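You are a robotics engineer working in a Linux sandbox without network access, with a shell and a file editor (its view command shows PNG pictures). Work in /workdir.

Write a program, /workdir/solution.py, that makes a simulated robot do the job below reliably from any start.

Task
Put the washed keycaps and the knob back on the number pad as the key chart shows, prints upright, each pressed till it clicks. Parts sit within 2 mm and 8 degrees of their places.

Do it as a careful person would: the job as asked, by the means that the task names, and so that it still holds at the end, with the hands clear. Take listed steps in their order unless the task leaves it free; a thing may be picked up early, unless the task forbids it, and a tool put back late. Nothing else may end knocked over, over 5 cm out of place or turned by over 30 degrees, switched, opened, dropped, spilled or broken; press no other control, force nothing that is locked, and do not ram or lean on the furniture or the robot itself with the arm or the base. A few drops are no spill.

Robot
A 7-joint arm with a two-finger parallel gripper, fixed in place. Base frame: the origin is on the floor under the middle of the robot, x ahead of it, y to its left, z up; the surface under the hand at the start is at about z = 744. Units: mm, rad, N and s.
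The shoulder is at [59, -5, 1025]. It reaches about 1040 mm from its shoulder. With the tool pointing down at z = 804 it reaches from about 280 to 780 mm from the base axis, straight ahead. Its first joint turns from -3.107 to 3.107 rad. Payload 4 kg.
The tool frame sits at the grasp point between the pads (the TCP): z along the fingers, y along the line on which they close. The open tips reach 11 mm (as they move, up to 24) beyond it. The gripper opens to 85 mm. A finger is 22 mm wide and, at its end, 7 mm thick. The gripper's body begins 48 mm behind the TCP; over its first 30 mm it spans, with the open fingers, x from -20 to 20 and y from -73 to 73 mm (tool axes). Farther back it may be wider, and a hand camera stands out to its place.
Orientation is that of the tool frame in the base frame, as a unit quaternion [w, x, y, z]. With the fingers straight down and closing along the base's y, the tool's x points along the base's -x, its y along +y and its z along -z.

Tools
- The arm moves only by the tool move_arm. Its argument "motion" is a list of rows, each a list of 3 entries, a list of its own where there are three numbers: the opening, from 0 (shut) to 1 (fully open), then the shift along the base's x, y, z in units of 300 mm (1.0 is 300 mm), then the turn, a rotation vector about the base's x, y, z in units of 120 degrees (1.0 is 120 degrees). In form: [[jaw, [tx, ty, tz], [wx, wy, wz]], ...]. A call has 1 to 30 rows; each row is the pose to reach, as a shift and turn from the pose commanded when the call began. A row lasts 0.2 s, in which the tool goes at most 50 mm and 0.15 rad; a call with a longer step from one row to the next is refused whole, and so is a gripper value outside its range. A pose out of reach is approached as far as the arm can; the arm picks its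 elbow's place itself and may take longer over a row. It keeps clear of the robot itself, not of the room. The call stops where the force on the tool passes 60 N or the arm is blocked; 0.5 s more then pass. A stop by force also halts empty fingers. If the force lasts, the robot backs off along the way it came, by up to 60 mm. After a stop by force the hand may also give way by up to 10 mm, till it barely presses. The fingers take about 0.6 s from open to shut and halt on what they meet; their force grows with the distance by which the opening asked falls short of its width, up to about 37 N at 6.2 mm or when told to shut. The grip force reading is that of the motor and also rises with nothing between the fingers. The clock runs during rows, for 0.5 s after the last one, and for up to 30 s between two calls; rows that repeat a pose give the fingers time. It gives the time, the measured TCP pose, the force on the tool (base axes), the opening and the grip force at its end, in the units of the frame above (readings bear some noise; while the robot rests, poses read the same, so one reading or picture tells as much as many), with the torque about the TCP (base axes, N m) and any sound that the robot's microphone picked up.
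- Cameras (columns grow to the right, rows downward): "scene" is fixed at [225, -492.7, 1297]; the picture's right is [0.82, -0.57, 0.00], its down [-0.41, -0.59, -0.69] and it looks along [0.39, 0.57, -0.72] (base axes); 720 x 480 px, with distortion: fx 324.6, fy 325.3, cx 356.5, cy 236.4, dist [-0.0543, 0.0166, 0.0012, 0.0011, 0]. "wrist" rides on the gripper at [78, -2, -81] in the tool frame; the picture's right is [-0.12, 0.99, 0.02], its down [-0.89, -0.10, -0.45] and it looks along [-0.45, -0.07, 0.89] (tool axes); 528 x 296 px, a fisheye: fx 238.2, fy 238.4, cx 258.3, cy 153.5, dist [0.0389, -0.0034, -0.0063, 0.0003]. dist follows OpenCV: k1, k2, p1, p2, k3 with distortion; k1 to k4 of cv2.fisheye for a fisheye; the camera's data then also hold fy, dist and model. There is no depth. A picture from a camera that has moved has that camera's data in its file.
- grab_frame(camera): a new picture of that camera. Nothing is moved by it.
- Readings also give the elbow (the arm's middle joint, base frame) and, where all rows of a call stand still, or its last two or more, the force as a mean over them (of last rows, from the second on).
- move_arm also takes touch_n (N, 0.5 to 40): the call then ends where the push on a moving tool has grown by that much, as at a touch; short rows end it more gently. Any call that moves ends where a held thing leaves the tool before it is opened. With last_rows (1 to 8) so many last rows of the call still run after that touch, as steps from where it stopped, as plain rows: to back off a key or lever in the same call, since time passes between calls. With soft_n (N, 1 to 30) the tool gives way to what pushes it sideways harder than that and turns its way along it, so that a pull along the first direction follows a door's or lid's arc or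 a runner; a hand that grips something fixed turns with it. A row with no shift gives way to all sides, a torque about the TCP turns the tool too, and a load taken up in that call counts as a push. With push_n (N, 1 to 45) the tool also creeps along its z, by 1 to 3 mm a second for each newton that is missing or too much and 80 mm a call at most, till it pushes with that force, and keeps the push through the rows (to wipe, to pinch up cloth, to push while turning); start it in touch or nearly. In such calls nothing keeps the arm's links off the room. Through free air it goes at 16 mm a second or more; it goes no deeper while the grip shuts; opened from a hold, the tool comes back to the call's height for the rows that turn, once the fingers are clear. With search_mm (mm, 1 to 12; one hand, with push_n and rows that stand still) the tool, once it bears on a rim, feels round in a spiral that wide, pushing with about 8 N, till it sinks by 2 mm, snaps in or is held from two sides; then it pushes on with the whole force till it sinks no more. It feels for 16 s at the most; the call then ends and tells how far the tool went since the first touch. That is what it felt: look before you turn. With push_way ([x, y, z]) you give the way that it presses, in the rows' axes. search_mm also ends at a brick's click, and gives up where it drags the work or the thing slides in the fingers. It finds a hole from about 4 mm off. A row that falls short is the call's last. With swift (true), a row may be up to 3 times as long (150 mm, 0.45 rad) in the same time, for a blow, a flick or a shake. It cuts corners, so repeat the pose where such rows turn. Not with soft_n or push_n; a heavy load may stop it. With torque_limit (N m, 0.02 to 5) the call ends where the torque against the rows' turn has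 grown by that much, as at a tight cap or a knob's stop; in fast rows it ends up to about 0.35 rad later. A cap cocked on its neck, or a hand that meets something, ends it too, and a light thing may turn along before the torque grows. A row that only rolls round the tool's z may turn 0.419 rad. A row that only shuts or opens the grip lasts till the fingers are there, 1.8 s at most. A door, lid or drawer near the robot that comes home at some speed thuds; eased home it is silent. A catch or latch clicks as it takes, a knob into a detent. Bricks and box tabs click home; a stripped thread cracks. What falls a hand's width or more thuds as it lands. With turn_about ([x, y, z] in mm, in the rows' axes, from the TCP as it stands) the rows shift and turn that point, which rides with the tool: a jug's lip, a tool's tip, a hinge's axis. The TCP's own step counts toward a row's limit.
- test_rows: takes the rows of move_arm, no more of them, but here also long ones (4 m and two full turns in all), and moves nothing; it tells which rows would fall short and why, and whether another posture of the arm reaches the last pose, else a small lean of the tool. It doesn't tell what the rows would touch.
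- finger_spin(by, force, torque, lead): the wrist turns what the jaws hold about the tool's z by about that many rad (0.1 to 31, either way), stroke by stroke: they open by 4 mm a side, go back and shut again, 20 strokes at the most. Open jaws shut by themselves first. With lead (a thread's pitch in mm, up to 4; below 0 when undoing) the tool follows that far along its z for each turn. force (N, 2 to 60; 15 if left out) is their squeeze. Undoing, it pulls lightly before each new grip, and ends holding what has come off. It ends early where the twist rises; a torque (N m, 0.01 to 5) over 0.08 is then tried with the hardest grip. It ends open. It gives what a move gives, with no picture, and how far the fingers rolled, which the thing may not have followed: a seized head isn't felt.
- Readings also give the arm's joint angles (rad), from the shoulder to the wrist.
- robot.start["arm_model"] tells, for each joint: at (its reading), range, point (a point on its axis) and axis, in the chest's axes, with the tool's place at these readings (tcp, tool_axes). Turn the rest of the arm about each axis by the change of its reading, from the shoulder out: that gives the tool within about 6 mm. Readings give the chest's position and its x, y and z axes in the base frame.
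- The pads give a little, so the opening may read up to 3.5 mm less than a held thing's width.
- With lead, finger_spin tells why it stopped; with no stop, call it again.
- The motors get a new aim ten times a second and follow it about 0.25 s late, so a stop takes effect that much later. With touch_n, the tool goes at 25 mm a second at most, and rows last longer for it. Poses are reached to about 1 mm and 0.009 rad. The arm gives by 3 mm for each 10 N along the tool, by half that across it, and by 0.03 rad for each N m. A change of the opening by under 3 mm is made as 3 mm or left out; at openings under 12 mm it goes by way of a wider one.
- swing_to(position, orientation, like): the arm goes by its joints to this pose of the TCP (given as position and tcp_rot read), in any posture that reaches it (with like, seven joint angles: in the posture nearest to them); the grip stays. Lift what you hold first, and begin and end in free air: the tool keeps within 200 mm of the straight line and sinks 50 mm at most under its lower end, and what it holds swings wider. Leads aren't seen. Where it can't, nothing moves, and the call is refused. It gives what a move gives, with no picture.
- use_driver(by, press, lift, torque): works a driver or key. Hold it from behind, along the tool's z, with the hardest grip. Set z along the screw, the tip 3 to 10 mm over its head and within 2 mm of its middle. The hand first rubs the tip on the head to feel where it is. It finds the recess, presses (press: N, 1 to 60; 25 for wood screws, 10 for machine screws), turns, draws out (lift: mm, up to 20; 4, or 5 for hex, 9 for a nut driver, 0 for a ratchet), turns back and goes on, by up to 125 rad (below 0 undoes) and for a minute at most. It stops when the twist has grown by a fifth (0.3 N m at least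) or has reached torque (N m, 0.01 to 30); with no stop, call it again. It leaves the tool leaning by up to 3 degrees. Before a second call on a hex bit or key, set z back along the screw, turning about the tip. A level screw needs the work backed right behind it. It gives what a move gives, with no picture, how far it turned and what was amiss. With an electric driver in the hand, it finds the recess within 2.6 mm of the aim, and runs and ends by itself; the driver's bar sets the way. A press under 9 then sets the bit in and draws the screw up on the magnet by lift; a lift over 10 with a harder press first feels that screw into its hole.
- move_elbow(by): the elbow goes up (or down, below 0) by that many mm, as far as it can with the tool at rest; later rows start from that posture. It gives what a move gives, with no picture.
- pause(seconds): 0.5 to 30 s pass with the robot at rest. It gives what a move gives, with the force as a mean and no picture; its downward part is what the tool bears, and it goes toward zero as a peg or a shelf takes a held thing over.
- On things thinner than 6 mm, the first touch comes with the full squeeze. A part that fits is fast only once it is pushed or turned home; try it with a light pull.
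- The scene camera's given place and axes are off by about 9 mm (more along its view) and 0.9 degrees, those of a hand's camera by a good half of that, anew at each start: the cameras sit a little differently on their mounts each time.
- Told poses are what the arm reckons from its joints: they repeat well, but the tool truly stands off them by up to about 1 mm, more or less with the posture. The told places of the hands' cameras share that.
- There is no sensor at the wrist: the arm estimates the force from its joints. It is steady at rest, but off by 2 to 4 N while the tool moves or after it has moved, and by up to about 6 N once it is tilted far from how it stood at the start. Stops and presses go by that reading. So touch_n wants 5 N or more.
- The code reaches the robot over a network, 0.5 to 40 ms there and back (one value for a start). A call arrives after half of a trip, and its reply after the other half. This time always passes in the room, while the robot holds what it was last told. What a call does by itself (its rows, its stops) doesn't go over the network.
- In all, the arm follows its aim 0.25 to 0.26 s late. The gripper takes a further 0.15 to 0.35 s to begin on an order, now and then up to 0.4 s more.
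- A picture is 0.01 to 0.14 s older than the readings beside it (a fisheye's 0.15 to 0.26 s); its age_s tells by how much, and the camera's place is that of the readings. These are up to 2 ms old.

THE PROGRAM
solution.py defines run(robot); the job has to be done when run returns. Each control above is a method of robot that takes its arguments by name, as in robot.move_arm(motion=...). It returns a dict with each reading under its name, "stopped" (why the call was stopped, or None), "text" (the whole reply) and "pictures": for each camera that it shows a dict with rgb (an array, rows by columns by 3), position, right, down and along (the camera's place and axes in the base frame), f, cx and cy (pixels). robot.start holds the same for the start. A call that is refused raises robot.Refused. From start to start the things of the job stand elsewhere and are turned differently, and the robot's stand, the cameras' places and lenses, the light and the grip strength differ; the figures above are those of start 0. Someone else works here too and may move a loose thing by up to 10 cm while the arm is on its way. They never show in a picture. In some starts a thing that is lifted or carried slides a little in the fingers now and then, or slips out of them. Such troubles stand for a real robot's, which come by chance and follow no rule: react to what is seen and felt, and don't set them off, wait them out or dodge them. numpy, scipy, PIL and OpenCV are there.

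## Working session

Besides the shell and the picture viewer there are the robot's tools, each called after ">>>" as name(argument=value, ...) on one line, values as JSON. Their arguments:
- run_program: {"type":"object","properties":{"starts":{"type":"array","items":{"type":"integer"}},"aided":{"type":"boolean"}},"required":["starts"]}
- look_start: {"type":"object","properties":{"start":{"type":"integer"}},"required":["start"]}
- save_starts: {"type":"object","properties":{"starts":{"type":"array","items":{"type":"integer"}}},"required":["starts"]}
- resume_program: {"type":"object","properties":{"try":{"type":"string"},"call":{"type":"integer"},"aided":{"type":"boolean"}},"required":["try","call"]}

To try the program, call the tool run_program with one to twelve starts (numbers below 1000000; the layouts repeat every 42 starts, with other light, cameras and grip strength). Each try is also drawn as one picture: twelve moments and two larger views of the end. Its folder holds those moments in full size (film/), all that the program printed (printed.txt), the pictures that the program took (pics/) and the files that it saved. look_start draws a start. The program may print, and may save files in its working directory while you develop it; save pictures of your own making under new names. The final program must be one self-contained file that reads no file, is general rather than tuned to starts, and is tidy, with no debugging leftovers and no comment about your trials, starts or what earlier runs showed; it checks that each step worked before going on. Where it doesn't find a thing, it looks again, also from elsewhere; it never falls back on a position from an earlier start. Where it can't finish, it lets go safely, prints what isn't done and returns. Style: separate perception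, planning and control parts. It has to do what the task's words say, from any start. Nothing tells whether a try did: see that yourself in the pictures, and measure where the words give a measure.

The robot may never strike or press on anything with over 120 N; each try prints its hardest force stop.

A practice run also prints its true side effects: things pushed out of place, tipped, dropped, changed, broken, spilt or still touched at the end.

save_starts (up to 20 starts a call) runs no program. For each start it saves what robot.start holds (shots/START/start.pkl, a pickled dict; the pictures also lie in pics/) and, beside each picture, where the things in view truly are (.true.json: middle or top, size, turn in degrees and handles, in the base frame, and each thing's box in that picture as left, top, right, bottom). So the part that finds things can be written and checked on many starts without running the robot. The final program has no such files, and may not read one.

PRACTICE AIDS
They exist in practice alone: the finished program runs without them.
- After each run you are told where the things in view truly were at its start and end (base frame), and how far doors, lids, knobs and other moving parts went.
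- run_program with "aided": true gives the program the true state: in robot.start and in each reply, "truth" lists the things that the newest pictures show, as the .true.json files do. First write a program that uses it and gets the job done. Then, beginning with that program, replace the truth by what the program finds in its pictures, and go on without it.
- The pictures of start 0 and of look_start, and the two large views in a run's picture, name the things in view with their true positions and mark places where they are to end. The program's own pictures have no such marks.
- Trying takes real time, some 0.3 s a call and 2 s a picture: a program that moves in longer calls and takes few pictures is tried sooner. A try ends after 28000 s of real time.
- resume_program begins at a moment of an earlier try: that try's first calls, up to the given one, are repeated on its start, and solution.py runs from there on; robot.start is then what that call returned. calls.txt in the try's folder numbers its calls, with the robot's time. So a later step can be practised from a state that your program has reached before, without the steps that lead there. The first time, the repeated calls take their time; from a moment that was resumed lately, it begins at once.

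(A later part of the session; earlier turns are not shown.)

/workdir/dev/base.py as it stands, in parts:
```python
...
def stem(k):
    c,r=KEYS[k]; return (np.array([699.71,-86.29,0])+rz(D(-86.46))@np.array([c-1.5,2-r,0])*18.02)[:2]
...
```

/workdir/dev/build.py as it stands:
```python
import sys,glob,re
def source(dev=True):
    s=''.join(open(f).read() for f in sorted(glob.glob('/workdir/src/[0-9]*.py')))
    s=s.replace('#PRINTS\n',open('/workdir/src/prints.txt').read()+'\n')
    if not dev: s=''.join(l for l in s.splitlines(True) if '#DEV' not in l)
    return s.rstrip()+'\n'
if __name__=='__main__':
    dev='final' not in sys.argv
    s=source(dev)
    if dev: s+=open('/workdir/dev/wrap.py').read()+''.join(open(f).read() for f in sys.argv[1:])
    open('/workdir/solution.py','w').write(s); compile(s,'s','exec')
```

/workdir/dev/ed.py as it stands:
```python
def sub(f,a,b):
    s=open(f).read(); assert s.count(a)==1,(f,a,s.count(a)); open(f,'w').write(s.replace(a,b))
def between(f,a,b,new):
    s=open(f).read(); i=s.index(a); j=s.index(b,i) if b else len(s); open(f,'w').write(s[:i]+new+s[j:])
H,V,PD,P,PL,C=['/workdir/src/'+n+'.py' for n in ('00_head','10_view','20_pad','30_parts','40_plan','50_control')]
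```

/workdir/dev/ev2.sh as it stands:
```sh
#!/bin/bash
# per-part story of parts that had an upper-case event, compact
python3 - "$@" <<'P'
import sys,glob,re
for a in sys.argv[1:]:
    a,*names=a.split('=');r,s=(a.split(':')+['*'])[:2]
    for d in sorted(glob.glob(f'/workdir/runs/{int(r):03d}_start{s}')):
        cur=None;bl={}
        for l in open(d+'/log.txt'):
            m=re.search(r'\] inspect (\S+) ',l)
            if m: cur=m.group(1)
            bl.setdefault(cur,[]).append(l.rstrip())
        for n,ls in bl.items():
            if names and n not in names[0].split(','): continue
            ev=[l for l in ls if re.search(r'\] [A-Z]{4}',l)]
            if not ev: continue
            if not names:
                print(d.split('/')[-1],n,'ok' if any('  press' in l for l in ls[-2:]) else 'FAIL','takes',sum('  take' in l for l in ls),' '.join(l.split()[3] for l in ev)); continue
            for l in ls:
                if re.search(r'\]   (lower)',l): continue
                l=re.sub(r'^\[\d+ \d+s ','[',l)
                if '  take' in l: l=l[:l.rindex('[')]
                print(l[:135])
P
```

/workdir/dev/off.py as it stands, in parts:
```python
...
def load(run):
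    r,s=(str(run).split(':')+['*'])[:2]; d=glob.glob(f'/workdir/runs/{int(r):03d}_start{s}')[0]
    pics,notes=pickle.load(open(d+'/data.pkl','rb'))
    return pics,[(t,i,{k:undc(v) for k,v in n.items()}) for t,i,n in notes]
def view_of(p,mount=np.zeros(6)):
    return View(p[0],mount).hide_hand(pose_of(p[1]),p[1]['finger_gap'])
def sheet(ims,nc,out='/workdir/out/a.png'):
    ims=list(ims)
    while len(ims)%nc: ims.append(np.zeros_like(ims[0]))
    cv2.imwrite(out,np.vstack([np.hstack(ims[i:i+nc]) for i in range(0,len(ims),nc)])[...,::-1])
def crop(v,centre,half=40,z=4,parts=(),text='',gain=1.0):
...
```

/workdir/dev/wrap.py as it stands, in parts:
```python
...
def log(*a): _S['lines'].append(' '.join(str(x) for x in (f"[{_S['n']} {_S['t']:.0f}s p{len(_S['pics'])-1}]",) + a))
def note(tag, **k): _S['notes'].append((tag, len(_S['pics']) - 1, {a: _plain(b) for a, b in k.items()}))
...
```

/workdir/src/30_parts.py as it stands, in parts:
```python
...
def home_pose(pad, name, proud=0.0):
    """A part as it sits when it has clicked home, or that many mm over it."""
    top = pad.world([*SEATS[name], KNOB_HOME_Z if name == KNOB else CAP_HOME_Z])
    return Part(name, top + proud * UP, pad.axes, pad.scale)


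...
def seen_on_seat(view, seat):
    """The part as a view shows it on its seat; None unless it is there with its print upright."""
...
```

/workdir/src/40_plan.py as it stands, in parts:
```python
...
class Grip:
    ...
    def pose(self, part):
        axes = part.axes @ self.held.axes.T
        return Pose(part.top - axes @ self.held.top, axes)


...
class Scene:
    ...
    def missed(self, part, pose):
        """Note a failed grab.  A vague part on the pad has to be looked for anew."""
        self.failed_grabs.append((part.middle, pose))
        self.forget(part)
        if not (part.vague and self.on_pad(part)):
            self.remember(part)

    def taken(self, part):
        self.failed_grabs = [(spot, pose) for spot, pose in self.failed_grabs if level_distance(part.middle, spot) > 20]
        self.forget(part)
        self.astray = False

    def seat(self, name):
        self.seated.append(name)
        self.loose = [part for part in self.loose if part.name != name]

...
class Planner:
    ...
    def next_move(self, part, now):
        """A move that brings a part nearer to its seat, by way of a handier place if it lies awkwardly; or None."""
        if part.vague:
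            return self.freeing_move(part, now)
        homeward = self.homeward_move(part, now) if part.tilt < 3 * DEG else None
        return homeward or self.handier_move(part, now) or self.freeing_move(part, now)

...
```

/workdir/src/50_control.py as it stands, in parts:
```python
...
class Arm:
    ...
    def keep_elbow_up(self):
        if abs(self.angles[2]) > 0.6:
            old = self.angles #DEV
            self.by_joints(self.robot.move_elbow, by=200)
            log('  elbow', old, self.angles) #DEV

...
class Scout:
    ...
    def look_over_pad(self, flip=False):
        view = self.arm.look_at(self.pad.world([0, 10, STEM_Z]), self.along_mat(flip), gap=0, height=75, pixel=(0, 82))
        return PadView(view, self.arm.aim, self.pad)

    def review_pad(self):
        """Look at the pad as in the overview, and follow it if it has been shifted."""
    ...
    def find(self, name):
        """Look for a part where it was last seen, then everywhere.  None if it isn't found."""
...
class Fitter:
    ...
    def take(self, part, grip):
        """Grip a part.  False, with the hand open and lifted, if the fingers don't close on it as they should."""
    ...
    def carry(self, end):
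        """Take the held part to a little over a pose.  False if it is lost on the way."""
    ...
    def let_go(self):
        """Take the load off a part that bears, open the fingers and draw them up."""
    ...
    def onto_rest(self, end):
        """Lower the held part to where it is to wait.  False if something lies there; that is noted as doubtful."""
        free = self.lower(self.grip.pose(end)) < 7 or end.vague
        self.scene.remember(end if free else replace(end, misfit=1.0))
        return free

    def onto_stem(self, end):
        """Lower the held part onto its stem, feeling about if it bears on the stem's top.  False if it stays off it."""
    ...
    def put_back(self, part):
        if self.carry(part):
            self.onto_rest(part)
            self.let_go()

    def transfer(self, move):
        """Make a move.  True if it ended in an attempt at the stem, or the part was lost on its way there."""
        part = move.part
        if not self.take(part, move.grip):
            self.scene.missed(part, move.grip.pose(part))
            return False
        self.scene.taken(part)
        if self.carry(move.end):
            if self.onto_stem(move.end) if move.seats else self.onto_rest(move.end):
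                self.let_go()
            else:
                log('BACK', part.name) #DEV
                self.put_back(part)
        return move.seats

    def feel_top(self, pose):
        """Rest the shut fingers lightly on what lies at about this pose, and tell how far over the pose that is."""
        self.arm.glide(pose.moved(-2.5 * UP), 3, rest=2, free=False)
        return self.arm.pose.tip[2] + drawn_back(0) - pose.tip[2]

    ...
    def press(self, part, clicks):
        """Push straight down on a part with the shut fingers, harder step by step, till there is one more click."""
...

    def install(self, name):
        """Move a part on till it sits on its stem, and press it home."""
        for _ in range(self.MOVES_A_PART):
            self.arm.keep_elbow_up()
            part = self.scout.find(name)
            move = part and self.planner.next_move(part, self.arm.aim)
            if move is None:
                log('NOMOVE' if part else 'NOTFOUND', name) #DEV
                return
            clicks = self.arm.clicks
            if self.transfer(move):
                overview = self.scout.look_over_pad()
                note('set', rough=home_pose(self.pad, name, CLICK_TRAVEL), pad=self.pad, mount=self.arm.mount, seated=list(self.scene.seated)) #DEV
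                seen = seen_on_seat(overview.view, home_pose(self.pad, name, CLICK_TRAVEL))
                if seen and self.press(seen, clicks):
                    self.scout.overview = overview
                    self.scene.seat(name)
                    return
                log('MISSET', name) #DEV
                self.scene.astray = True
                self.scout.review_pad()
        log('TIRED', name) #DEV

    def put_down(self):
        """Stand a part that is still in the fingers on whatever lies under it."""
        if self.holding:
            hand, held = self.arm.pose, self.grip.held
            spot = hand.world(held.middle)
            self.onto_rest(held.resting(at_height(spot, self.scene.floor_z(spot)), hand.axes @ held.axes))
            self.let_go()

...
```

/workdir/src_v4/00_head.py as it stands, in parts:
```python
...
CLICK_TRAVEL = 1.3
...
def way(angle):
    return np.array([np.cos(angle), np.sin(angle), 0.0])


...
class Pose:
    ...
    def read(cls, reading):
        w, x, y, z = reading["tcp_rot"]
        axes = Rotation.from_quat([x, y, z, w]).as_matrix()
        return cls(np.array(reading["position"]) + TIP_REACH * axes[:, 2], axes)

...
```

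>>> run_program(starts=[9,11,35,36,38,40,41,28], aided=true)

```text
start 9: the program ran to its end; ended at 1218 s after 718 calls; force stops 0; side effects: none; picture: runs/018_start9/film.png
truly, at the start (base frame, mm): keycap middle [700.0, 248.0, 751.0], turned -36.0 degrees; keycap middle [745.0, -163.0, 751.0], turned 111.0 degrees; keycap middle [655.0, -143.0, 751.0], turned -1.0 degrees; keycap middle [701.0, 313.0, 751.0], turned -19.0 degrees; long keycap middle [731.0, -101.0, 751.0], turned 98.0 degrees; long keycap middle [765.0, -31.0, 751.0], turned -71.0 degrees; wide keycap middle [624.0, -67.0, 751.0], turned -149.0 degrees; keycap middle [697.0, -43.0, 751.0], turned 156.0 degrees; keycap middle [809.0, -51.0, 751.0], turned 111.0 degrees; keycap middle [638.0, 167.0, 751.0], turned 65.0 degrees; keycap middle [600.0, 145.0, 751.0], turned 120.0 degrees; keycap middle [553.0, 203.0, 751.0], turned 42.0 degrees; keycap middle [662.0, -82.0, 751.0], turned 109.0 degrees; keycap middle [640.0, 290.0, 751.0], turned -123.0 degrees; keycap middle [632.0, 209.0, 751.0], turned -134.0 degrees; keycap middle [716.0, 175.0, 751.0], turned 82.0 degrees
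truly, at the end (base frame, mm): keycap middle [704.0, 105.0, 772.0], turned -77.0 degrees; keycap middle [708.0, 86.0, 772.0], turned -76.0 degrees; keycap middle [713.0, 68.0, 772.0], turned -76.0 degrees; keycap middle [717.0, 50.0, 772.0], turned -76.0 degrees; long keycap middle [690.0, 43.0, 772.0], turned -76.0 degrees; long keycap middle [653.0, 34.0, 772.0], turned -76.0 degrees; wide keycap middle [633.0, 77.0, 772.0], turned -76.0 degrees; keycap middle [640.0, 50.0, 772.0], turned -76.0 degrees; keycap middle [649.0, 91.0, 772.0], turned -76.0 degrees; keycap middle [654.0, 73.0, 772.0], turned -76.0 degrees; keycap middle [658.0, 55.0, 772.0], turned -76.0 degrees; keycap middle [667.0, 96.0, 772.0], turned -76.0 degrees; keycap middle [672.0, 77.0, 772.0], turned -76.0 degrees; keycap middle [676.0, 59.0, 772.0], turned -76.0 degrees; keycap middle [686.0, 100.0, 772.0], turned -76.0 degrees; keycap middle [690.0, 82.0, 772.0], turned -76.0 degrees
All keycaps and the knob have clicked home.
{'DROP': 7, 'MISSET': 5, 'SQUARE': 1}

start 11: the program ran to its end; ended at 1066 s after 634 calls; force stops 0; side effects: none; picture: runs/018_start11/film.png
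truly, at the start (base frame, mm): keycap middle [681.0, -168.0, 743.0], turned -36.0 degrees; keycap middle [608.0, -278.0, 743.0], turned -176.0 degrees; keycap middle [689.0, -300.0, 743.0], turned 130.0 degrees; keycap middle [748.0, 184.0, 743.0], turned -44.0 degrees; long keycap middle [763.0, -140.0, 743.0], turned -65.0 degrees; long keycap middle [608.0, -161.0, 743.0], turned 95.0 degrees; wide keycap middle [681.0, -233.0, 743.0], turned -112.0 degrees; keycap middle [676.0, 60.0, 743.0], turned -86.0 degrees; keycap middle [750.0, 58.0, 743.0], turned 27.0 degrees; keycap middle [753.0, -283.0, 743.0], turned 131.0 degrees; keycap middle [690.0, 115.0, 743.0], turned -156.0 degrees; keycap middle [613.0, -215.0, 743.0], turned -7.0 degrees; keycap middle [756.0, -223.0, 743.0], turned 51.0 degrees; keycap middle [582.0, 99.0, 743.0], turned -89.0 degrees; keycap middle [684.0, 175.0, 743.0], turned -54.0 degrees; keycap middle [592.0, 49.0, 743.0], turned 18.0 degrees
truly, at the end (base frame, mm): keycap middle [710.0, -32.0, 764.0], turned -87.0 degrees; keycap middle [711.0, -51.0, 764.0], turned -86.0 degrees; keycap middle [712.0, -70.0, 764.0], turned -87.0 degrees; keycap middle [714.0, -89.0, 764.0], turned -87.0 degrees; long keycap middle [685.0, -91.0, 764.0], turned -86.0 degrees; long keycap middle [647.0, -93.0, 764.0], turned -87.0 degrees; wide keycap middle [635.0, -46.0, 764.0], turned -87.0 degrees; keycap middle [636.0, -75.0, 764.0], turned -87.0 degrees; keycap middle [653.0, -36.0, 764.0], turned -87.0 degrees; keycap middle [654.0, -54.0, 764.0], turned -86.0 degrees; keycap middle [655.0, -73.0, 764.0], turned -87.0 degrees; keycap middle [672.0, -34.0, 764.0], turned -86.0 degrees; keycap middle [673.0, -53.0, 764.0], turned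 -86.0 degrees; keycap middle [674.0, -72.0, 764.0], turned -87.0 degrees; keycap middle [691.0, -33.0, 764.0], turned -87.0 degrees; keycap middle [692.0, -52.0, 764.0], turned -87.0 degrees
All keycaps and the knob have clicked home.
{'DROP': 8, 'MISSET': 5, 'SQUARE': 1}

start 35: the program ran to its end; ended at 1133 s after 694 calls; force stops 0; side effects: none; picture: runs/018_start35/film.png
truly, at the start (base frame, mm): keycap middle [687.0, 19.0, 744.0], turned 167.0 degrees; keycap middle [772.0, -74.0, 744.0], turned 10.0 degrees; keycap middle [630.0, -97.0, 744.0], turned 11.0 degrees; keycap middle [583.0, 354.0, 744.0], turned 33.0 degrees; long keycap middle [709.0, -37.0, 744.0], turned -41.0 degrees; long keycap middle [638.0, 27.0, 744.0], turned 138.0 degrees; wide keycap middle [740.0, 43.0, 744.0], turned -109.0 degrees; keycap middle [784.0, -41.0, 744.0], turned 7.0 degrees; keycap middle [726.0, 270.0, 744.0], turned 3.0 degrees; keycap middle [608.0, 188.0, 744.0], turned -120.0 degrees; keycap middle [723.0, 213.0, 744.0], turned 23.0 degrees; keycap middle [650.0, 200.0, 744.0], turned -155.0 degrees; keycap middle [560.0, 253.0, 744.0], turned 3.0 degrees; keycap middle [695.0, -91.0, 744.0], turned -58.0 degrees; keycap middle [657.0, 362.0, 744.0], turned 77.0 degrees; keycap middle [626.0, 281.0, 744.0], turned -31.0 degrees
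truly, at the end (base frame, mm): keycap middle [695.0, 147.0, 764.0], turned -78.0 degrees; keycap middle [699.0, 129.0, 764.0], turned -78.0 degrees; keycap middle [703.0, 112.0, 764.0], turned -78.0 degrees; keycap middle [706.0, 95.0, 764.0], turned -78.0 degrees; long keycap middle [680.0, 89.0, 764.0], turned -78.0 degrees; long keycap middle [646.0, 82.0, 764.0], turned -78.0 degrees; wide keycap middle [628.0, 123.0, 764.0], turned -78.0 degrees; keycap middle [633.0, 97.0, 764.0], turned -78.0 degrees; keycap middle [643.0, 136.0, 764.0], turned -78.0 degrees; keycap middle [647.0, 118.0, 764.0], turned -78.0 degrees; keycap middle [651.0, 101.0, 764.0], turned -79.0 degrees; keycap middle [661.0, 139.0, 764.0], turned -78.0 degrees; keycap middle [664.0, 122.0, 764.0], turned -78.0 degrees; keycap middle [668.0, 105.0, 764.0], turned -79.0 degrees; keycap middle [678.0, 143.0, 764.0], turned -78.0 degrees; keycap middle [682.0, 126.0, 764.0], turned -79.0 degrees
All keycaps and the knob have clicked home.
{'NOGRIP': 1, 'DROP': 9, 'MISSET': 6}

start 36: the program ran to its end; ended at 960 s after 582 calls; force stops 0; side effects: none; picture: runs/018_start36/film.png
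truly, at the start (base frame, mm): keycap middle [552.0, 449.0, 742.0], turned -43.0 degrees; keycap middle [646.0, 434.0, 742.0], turned 14.0 degrees; keycap middle [588.0, 484.0, 742.0], turned -139.0 degrees; keycap middle [574.0, 384.0, 742.0], turned 149.0 degrees; long keycap middle [612.0, 218.0, 742.0], turned -117.0 degrees; long keycap middle [719.0, 283.0, 742.0], turned -57.0 degrees; wide keycap middle [710.0, 218.0, 742.0], turned 48.0 degrees; keycap middle [630.0, 166.0, 742.0], turned 142.0 degrees; keycap middle [731.0, 167.0, 742.0], turned 174.0 degrees; keycap middle [655.0, 232.0, 742.0], turned 14.0 degrees; keycap middle [527.0, 502.0, 742.0], turned -49.0 degrees; keycap middle [415.0, 508.0, 742.0], turned -34.0 degrees; keycap middle [514.0, 362.0, 742.0], turned 86.0 degrees; keycap middle [762.0, 240.0, 742.0], turned -132.0 degrees; keycap middle [792.0, 198.0, 742.0], turned 151.0 degrees; keycap middle [665.0, 113.0, 742.0], turned -81.0 degrees
truly, at the end (base frame, mm): keycap middle [629.0, 362.0, 763.0], turned -56.0 degrees; keycap middle [640.0, 346.0, 763.0], turned -56.0 degrees; keycap middle [650.0, 331.0, 763.0], turned -56.0 degrees; keycap middle [660.0, 316.0, 763.0], turned -57.0 degrees; long keycap middle [637.0, 300.0, 763.0], turned -56.0 degrees; long keycap middle [606.0, 280.0, 763.0], turned -56.0 degrees; wide keycap middle [573.0, 313.0, 763.0], turned -56.0 degrees; keycap middle [589.0, 290.0, 763.0], turned -57.0 degrees; keycap middle [583.0, 331.0, 763.0], turned -56.0 degrees; keycap middle [594.0, 316.0, 763.0], turned -58.0 degrees; keycap middle [604.0, 300.0, 763.0], turned -55.0 degrees; keycap middle [599.0, 341.0, 763.0], turned -58.0 degrees; keycap middle [609.0, 326.0, 763.0], turned -56.0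 degrees; keycap middle [619.0, 311.0, 763.0], turned -56.0 degrees; keycap middle [614.0, 351.0, 763.0], turned -59.0 degrees; keycap middle [624.0, 336.0, 763.0], turned -56.0 degrees
All keycaps and the knob have clicked home.
{'DROP': 6, 'MISSET': 5, 'SQUARE': 3}

start 38: the program ran to its end; ended at 1301 s after 774 calls; force stops 0; side effects: none; picture: runs/018_start38/film.png
truly, at the start (base frame, mm): keycap middle [591.0, -115.0, 754.0], turned -163.0 degrees; keycap middle [727.0, 291.0, 754.0], turned 95.0 degrees; keycap middle [552.0, 245.0, 754.0], turned -166.0 degrees; keycap middle [642.0, 300.0, 754.0], turned -99.0 degrees; long keycap middle [628.0, -69.0, 754.0], turned 87.0 degrees; long keycap middle [571.0, 4.0, 754.0], turned 22.0 degrees; wide keycap middle [705.0, -26.0, 754.0], turned -153.0 degrees; keycap middle [554.0, 192.0, 754.0], turned -117.0 degrees; keycap middle [698.0, -127.0, 754.0], turned -124.0 degrees; keycap middle [641.0, 197.0, 754.0], turned -15.0 degrees; keycap middle [611.0, -34.0, 754.0], turned -180.0 degrees; keycap middle [545.0, -101.0, 754.0], turned 170.0 degrees; keycap middle [565.0, 357.0, 754.0], turned 82.0 degrees; keycap middle [630.0, 234.0, 754.0], turned 62.0 degrees; keycap middle [534.0, -56.0, 754.0], turned -128.0 degrees; keycap middle [666.0, -89.0, 754.0], turned -107.0 degrees
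truly, at the end (base frame, mm): keycap middle [658.0, 106.0, 774.0], turned -96.0 degrees; keycap middle [656.0, 88.0, 774.0], turned -96.0 degrees; keycap middle [655.0, 71.0, 774.0], turned -95.0 degrees; keycap middle [653.0, 53.0, 774.0], turned -95.0 degrees; long keycap middle [626.0, 55.0, 774.0], turned -95.0 degrees; long keycap middle [591.0, 59.0, 774.0], turned -96.0 degrees; wide keycap middle [586.0, 104.0, 774.0], turned -96.0 degrees; keycap middle [583.0, 77.0, 774.0], turned -96.0 degrees; keycap middle [604.0, 111.0, 774.0], turned -96.0 degrees; keycap middle [603.0, 93.0, 774.0], turned -96.0 degrees; keycap middle [601.0, 76.0, 774.0], turned -96.0 degrees; keycap middle [622.0, 110.0, 774.0], turned -95.0 degrees; keycap middle [621.0, 92.0, 774.0], turned -96.0 degrees; keycap middle [619.0, 74.0, 774.0], turned -95.0 degrees; keycap middle [640.0, 108.0, 774.0], turned -95.0 degrees; keycap middle [639.0, 90.0, 774.0], turned -95.0 degrees
Not on the pad: 9
{'DROP': 7, 'MISSET': 5, 'MISS': 1, 'NOGRIP': 4, 'NOTFOUND': 2, 'SQUARE': 1}

start 40: the program ran to its end; ended at 1020 s after 620 calls; force stops 0; side effects: none; picture: runs/018_start40/film.png
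truly, at the start (base frame, mm): keycap middle [575.0, 41.0, 753.0], turned 62.0 degrees; keycap middle [656.0, 84.0, 753.0], turned -59.0 degrees; keycap middle [734.0, 45.0, 753.0], turned -20.0 degrees; keycap middle [632.0, -332.0, 753.0], turned 46.0 degrees; long keycap middle [709.0, -220.0, 753.0], turned -125.0 degrees; long keycap middle [633.0, -282.0, 753.0], turned -41.0 degrees; wide keycap middle [600.0, -218.0, 753.0], turned -85.0 degrees; keycap middle [680.0, -15.0, 753.0], turned -88.0 degrees; keycap middle [643.0, -203.0, 753.0], turned -166.0 degrees; keycap middle [603.0, 139.0, 753.0], turned 13.0 degrees; keycap middle [653.0, 18.0, 753.0], turned -6.0 degrees; keycap middle [565.0, -278.0, 753.0], turned 124.0 degrees; keycap middle [596.0, -327.0, 753.0], turned -3.0 degrees; keycap middle [717.0, -268.0, 753.0], turned 166.0 degrees; keycap middle [745.0, -8.0, 753.0], turned 136.0 degrees; keycap middle [589.0, -23.0, 753.0], turned -164.0 degrees
truly, at the end (base frame, mm): keycap middle [688.0, -94.0, 773.0], turned -93.0 degrees; keycap middle [687.0, -112.0, 773.0], turned -93.0 degrees; keycap middle [686.0, -130.0, 773.0], turned -93.0 degrees; keycap middle [685.0, -149.0, 773.0], turned -93.0 degrees; long keycap middle [657.0, -147.0, 773.0], turned -93.0 degrees; long keycap middle [621.0, -145.0, 773.0], turned -93.0 degrees; wide keycap middle [614.0, -99.0, 773.0], turned -94.0 degrees; keycap middle [613.0, -126.0, 773.0], turned -94.0 degrees; keycap middle [633.0, -91.0, 773.0], turned -94.0 degrees; keycap middle [632.0, -109.0, 773.0], turned -92.0 degrees; keycap middle [631.0, -127.0, 773.0], turned -94.0 degrees; keycap middle [651.0, -92.0, 773.0], turned -94.0 degrees; keycap middle [650.0, -110.0, 773.0],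 turned -93.0 degrees; keycap middle [649.0, -128.0, 773.0], turned -93.0 degrees; keycap middle [670.0, -93.0, 773.0], turned -92.0 degrees; keycap middle [669.0, -111.0, 773.0], turned -94.0 degrees
All keycaps and the knob have clicked home.
{'DROP': 5, 'MISSET': 4, 'STOPPED': 2, 'LOST': 1, 'SQUARE': 2, 'NOGRIP': 1}

start 41: the program ran to its end; ended at 1131 s after 659 calls; force stops 0; side effects: none; picture: runs/018_start41/film.png
truly, at the start (base frame, mm): keycap middle [543.0, 99.0, 757.0], turned 176.0 degrees; keycap middle [665.0, 135.0, 757.0], turned -140.0 degrees; keycap middle [584.0, 85.0, 757.0], turned -74.0 degrees; keycap middle [534.0, 136.0, 757.0], turned 56.0 degrees; long keycap middle [571.0, -240.0, 757.0], turned -116.0 degrees; long keycap middle [645.0, -156.0, 757.0], turned -157.0 degrees; wide keycap middle [533.0, -168.0, 757.0], turned -145.0 degrees; keycap middle [652.0, 80.0, 757.0], turned 108.0 degrees; keycap middle [660.0, -212.0, 757.0], turned 117.0 degrees; keycap middle [643.0, -306.0, 757.0], turned 67.0 degrees; keycap middle [501.0, -286.0, 757.0], turned -107.0 degrees; keycap middle [571.0, 26.0, 757.0], turned 145.0 degrees; keycap middle [615.0, 143.0, 757.0], turned 78.0 degrees; keycap middle [638.0, 27.0, 757.0], turned -162.0 degrees; keycap middle [568.0, -281.0, 757.0], turned 150.0 degrees; keycap middle [589.0, -190.0, 757.0], turned -85.0 degrees
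truly, at the end (base frame, mm): keycap middle [619.0, -43.0, 778.0], turned -93.0 degrees; keycap middle [618.0, -62.0, 778.0], turned -93.0 degrees; keycap middle [617.0, -81.0, 778.0], turned -93.0 degrees; keycap middle [616.0, -99.0, 778.0], turned -93.0 degrees; long keycap middle [588.0, -98.0, 778.0], turned -93.0 degrees; long keycap middle [550.0, -96.0, 778.0], turned -93.0 degrees; wide keycap middle [543.0, -49.0, 778.0], turned -93.0 degrees; keycap middle [542.0, -77.0, 778.0], turned -93.0 degrees; keycap middle [562.0, -40.0, 778.0], turned -92.0 degrees; keycap middle [561.0, -59.0, 778.0], turned -93.0 degrees; keycap middle [560.0, -78.0, 778.0], turned -92.0 degrees; keycap middle [581.0, -41.0, 778.0], turned -93.0 degrees; keycap middle [580.0, -60.0, 778.0], turned -93.0 degrees; keycap middle [579.0, -79.0, 778.0], turned -93.0 degrees; keycap middle [600.0, -42.0, 778.0], turned -93.0 degrees; keycap middle [599.0, -61.0, 778.0], turned -93.0 degrees
All keycaps and the knob have clicked home.
{'DROP': 8, 'MISSET': 4}

start 28: the program ran to its end; ended at 1234 s after 736 calls; force stops 0; side effects: none; picture: runs/018_start28/film.png
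truly, at the start (base frame, mm): keycap middle [570.0, 234.0, 747.0], turned 121.0 degrees; keycap middle [640.0, -41.0, 747.0], turned 100.0 degrees; keycap middle [570.0, -88.0, 747.0], turned -27.0 degrees; keycap middle [567.0, -139.0, 747.0], turned -42.0 degrees; long keycap middle [661.0, -105.0, 747.0], turned -121.0 degrees; long keycap middle [703.0, -58.0, 747.0], turned 59.0 degrees; wide keycap middle [566.0, -44.0, 747.0], turned 136.0 degrees; keycap middle [645.0, 167.0, 747.0], turned 104.0 degrees; keycap middle [563.0, 324.0, 747.0], turned 50.0 degrees; keycap middle [649.0, 282.0, 747.0], turned 126.0 degrees; keycap middle [735.0, -101.0, 747.0], turned -103.0 degrees; keycap middle [626.0, 211.0, 747.0], turned 51.0 degrees; keycap middle [653.0, -157.0, 747.0], turned 158.0 degrees; keycap middle [587.0, 175.0, 747.0], turned -174.0 degrees; keycap middle [698.0, 167.0, 747.0], turned 71.0 degrees; keycap middle [726.0, -136.0, 747.0], turned 152.0 degrees
truly, at the end (base frame, mm): keycap middle [673.0, 82.0, 767.0], turned -90.0 degrees; keycap middle [673.0, 64.0, 767.0], turned -89.0 degrees; keycap middle [673.0, 46.0, 767.0], turned -89.0 degrees; keycap middle [673.0, 28.0, 767.0], turned -89.0 degrees; long keycap middle [646.0, 27.0, 767.0], turned -89.0 degrees; long keycap middle [610.0, 27.0, 767.0], turned -89.0 degrees; wide keycap middle [600.0, 72.0, 767.0], turned -89.0 degrees; keycap middle [601.0, 45.0, 767.0], turned -88.0 degrees; keycap middle [618.0, 82.0, 767.0], turned -89.0 degrees; keycap middle [619.0, 63.0, 767.0], turned -89.0 degrees; keycap middle [619.0, 45.0, 767.0], turned -89.0 degrees; keycap middle [636.0, 82.0, 767.0], turned -89.0 degrees; keycap middle [637.0, 64.0, 767.0], turned -89.0 degrees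; keycap middle [637.0, 45.0, 767.0], turned -89.0 degrees; keycap middle [655.0, 82.0, 767.0], turned -88.0 degrees; keycap middle [655.0, 64.0, 767.0], turned -89.0 degrees
All keycaps and the knob have clicked home.
{'STOPPED': 2, 'LOST': 1, 'MISSET': 7, 'DROP': 8, 'NOGRIP': 2, 'MISS': 1}
```

```bash
cd /workdir && export OMP_NUM_THREADS=1; f(){ dev/ev2.sh $1 | grep -v -E "  set |  again|resting" | cut -c1-135; }; f 18:38=9 | head -40; grep -B3 -A1 SQUARE runs/018_start36/log.txt | cut -c1-120;  grep -E "set (7|4|2) " runs/018_start36/log.txt | tail -3
```

```text
[p112] inspect 9 9 m0.04 i2.61 moved [-0.1 -0.   0. ] 0 lead 1.87
[p112]   take [ 0.   0.  -7.3] lean 0 roll -61 0.7 
[p112]   gap 16.0 16.4 20.6
[p112] DROP 9 [ 7.9 -1.3 70.6]
[p113] change 470 [ 8.1 19.9 25. ]
[p113] inspect 9 9 m0.00 i0.00 moved [0. 0. 0.] 0 lead 1.0 vague
[p113]   take [ 0.   0.  -4.2] lean 0 roll -105 0.39 
[p113]   gap 15.0 0.0 32.4
[p113] NOGRIP 9 [-0.2  0.   0.2]
[p114] change 465 [ 8.2 20.4 25. ]
[p114] inspect 9 9 m0.00 i0.00 moved [0. 0. 0.] 0 lead 1.0 vague
[p114]   take [ 0.   0.  -4.2] lean 0 roll -13 0.39 
[p114]   gap 15.0 0.0 33.0
[p114] NOGRIP 9 [-0.   0.   0.1]
[p115] change 455 [ 8.5 20.2 25. ]
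[p115] inspect 9 9 m0.00 i0.00 moved [0. 0. 0.] 0 lead 1.0 vague
[p115]   take [ 0.   0.  -4.2] lean 0 roll -56 0.39 
[p115]   gap 15.0 0.0 33.3
[p115] NOGRIP 9 [-0.3  0.1  0.3]
[p116] change 469 [ 8.1 20.3 25. ]
[p123] survey 4 lacks ['9'] vague [] unsure []
[p130] survey 4 lacks ['9'] vague [] unsure []
[p130] NOTFOUND 9
[434 722s p84]   gap 14.8 14.1 16.9
[436 726s p84]   lower 1 [-0.   0.1 -1. ] [ 0.9 -0.2  1.2] 14.1
[440 732s p85]   set 9 m0.02 i3.27 [ 0.3 -0.2] 2.9
[441 734s p85] SQUARE 9 2.9
[446 743s p85]   press 9 -0.1 29.0 [ 1.5  2.5 27.9] after -1.3
--
[463 771s p87]   gap 14.8 14.1 16.9
[465 776s p87]   lower 1 [ 0.2 -0.2 -0.8] [0.  0.2 0.9] 14.1
[469 780s p88]   set 1 m0.02 i3.29 T[ 0.3 -0.2  0.1] 0 0 [ 0.2 -0.1] 4.6
[470 782s p88] SQUARE 1 4.6
[475 790s p88]   press 1 0.1 29.0 [ 0.3  0.7 27.7] after -1.4
--
[491 814s p90]   gap 14.8 14.1 16.9
[493 818s p90]   lower 1 [-0.2  0.1 -0.8] [-1.2  0.5 -1.6] 14.1
[497 824s p91]   set 2 m0.01 i3.59 T[ 0.6 -0.7  0.1] 0 0 [ 0.3 -0.3] -2.4
[498 826s p91] SQUARE 2 -2.4
[503 835s p91]   press 2 -0.1 29.0 [ 1.8  1.6 25.9] after -1.4
[579 955s p104]   set 4 m0.02 i3.08 T[ 0.7 -0.1 -0.2] -0 0 [ 0.3 -0.2] -1.8
[579 955s p104]   set 7 m0.02 i3.29 T[ 1.2  0.1 -0.2] -1 0 [ 0.4 -0.2] -3.2
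[579 955s p104]   set 2 m0.02 i3.40 T[ 0.6 -0.6 -0.2] 0 0 [ 0.3 -0.2] -1.2
```

```bash
cd /workdir && export OMP_NUM_THREADS=1; grep -E -B2 -A1 "set (7|4) " runs/018_start36/log.txt | head -12| cut -c1-120; python3 - <<'E'
exec(open('/workdir/dev/off.py').read())
pics,notes=load('18:38'); n=notes[-1][2]; pad=n['pad']; h=home_pose(pad,'9')
ims=[crop(view_of(pics[i],n['mount']),h.top,45,4,[],str(i)) for i in (113,116,120,127,len(pics)-1)]
sheet(ims,5)
E
```

```text
[281 470s p65]   gap 16.2 16.3 19.6
[284 478s p65]   lower 1 [0.1 0.3 0.3] [-0.9 -2.9  2.9] 16.3
[289 483s p66]   set 4 m0.02 i3.08 T[ 0.9 -0.1  0.1] -0 0 [ 0.4 -0.2] 0.3
[294 492s p66]   press 4 -0.0 29.0 [ 1.8  0.4 28.7] after -1.3
--
[362 604s p76]   gap 14.8 14.1 17.2
[364 609s p76]   lower 1 [-0.1  0.1 -0.7] [0.6 1.2 0.3] 14.1
[368 613s p77]   set 7 m0.02 i3.32 T[1.  0.1 0.1] -0 0 [ 0.3 -0.1] -1.0
[372 620s p77]   press 7 -0.0 22.0 [ 1.7  0.5 21.8] after -1.3
--
[579 955s p104]   set 6 m0.02 i3.13 T[ 1.1 -0.8 -0.2] -0 0 [ 0.2 -0.2] 0.2
[579 955s p104]   set 5 m0.02 i3.32 T[ 0.9 -0.5 -0.2] -1 0 [ 0.3 -0.2] -0.4
```

View /workdir/out/a.png

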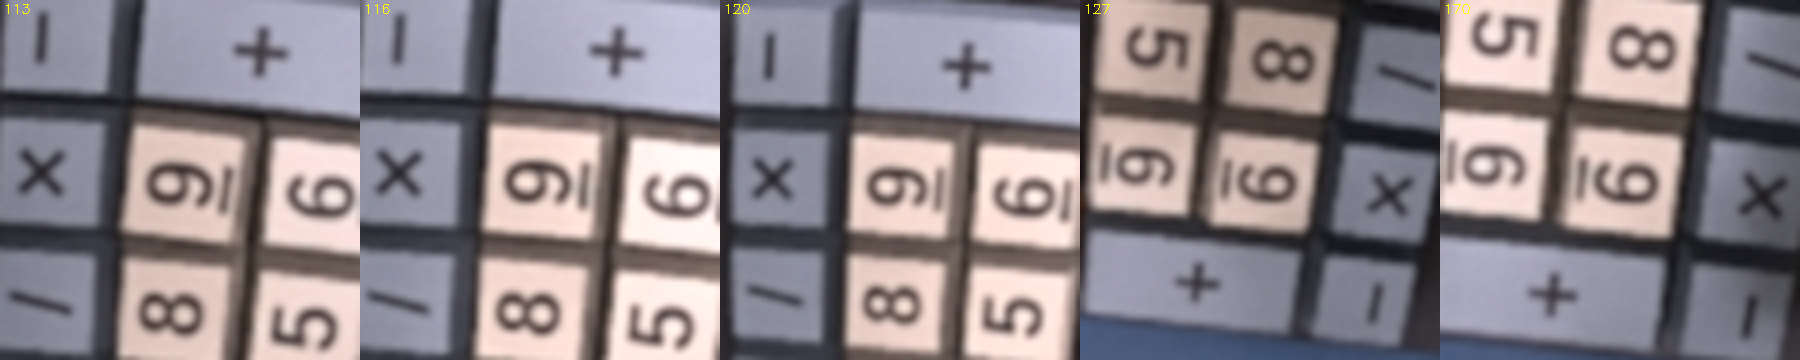

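```bash
cd /workdir && export OMP_NUM_THREADS=1; cat > /tmp/e.py <<'E'
exec(open('/workdir/dev/ed.py').read())
between(C,'    def install(self, name):','    def put_down','''    def finish(self, name, clicks):
        """Press a part home if it is seen on its stem.  `clicks` is how many had been heard before it got there."""
        overview = self.scout.look_over_pad()
        note('set', rough=home_pose(self.pad, name, CLICK_TRAVEL), pad=self.pad, mount=self.arm.mount, seated=list(self.scene.seated)) #DEV
        seen = seen_on_seat(overview.view, home_pose(self.pad, name, CLICK_TRAVEL))
        if seen and self.press(seen, clicks):
            self.scout.overview = overview
            self.scene.seat(name)
        else:
            log('MISSET', name) #DEV
            self.scene.astray = True
            self.scout.review_pad()

    def install(self, name):
        """Move a part on till it sits on its stem, and press it home.  One that has gone astray may be there too."""
        for _ in range(self.MOVES_A_PART):
            self.arm.keep_elbow_up()
            part, clicks = self.scout.find(name), self.arm.clicks
            move = part and self.planner.next_move(part, self.arm.aim)
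            if move is None: log('NOMOVE' if part else 'NOTFOUND', name) #DEV
            if move is None or self.transfer(move):
                self.finish(name, clicks)
            if move is None or name in self.scene.seated:
                return
        log('TIRED', name) #DEV

''')
between(C,'    def transfer(self, move):','    def feel_top','''    def transfer(self, move):
        """Make a move.  True if the part may now be on its stem, because it was put there or was lost on the way."""
        part = move.part
        if not self.take(part, move.grip):
            self.scene.missed(part, move.grip.pose(part))
            return False
        self.scene.taken(part)
        if not self.carry(move.end):
            return True
        placed = self.onto_stem(move.end) if move.seats else self.onto_rest(move.end)
        if placed:
            self.let_go()
        else:
            log('BACK', part.name) #DEV
            self.put_back(part)
        return move.seats

''')
E
python3 /tmp/e.py; python3 dev/build.py; rm -rf src_v5; cp -r src src_v5
```

```text
(no output)
```

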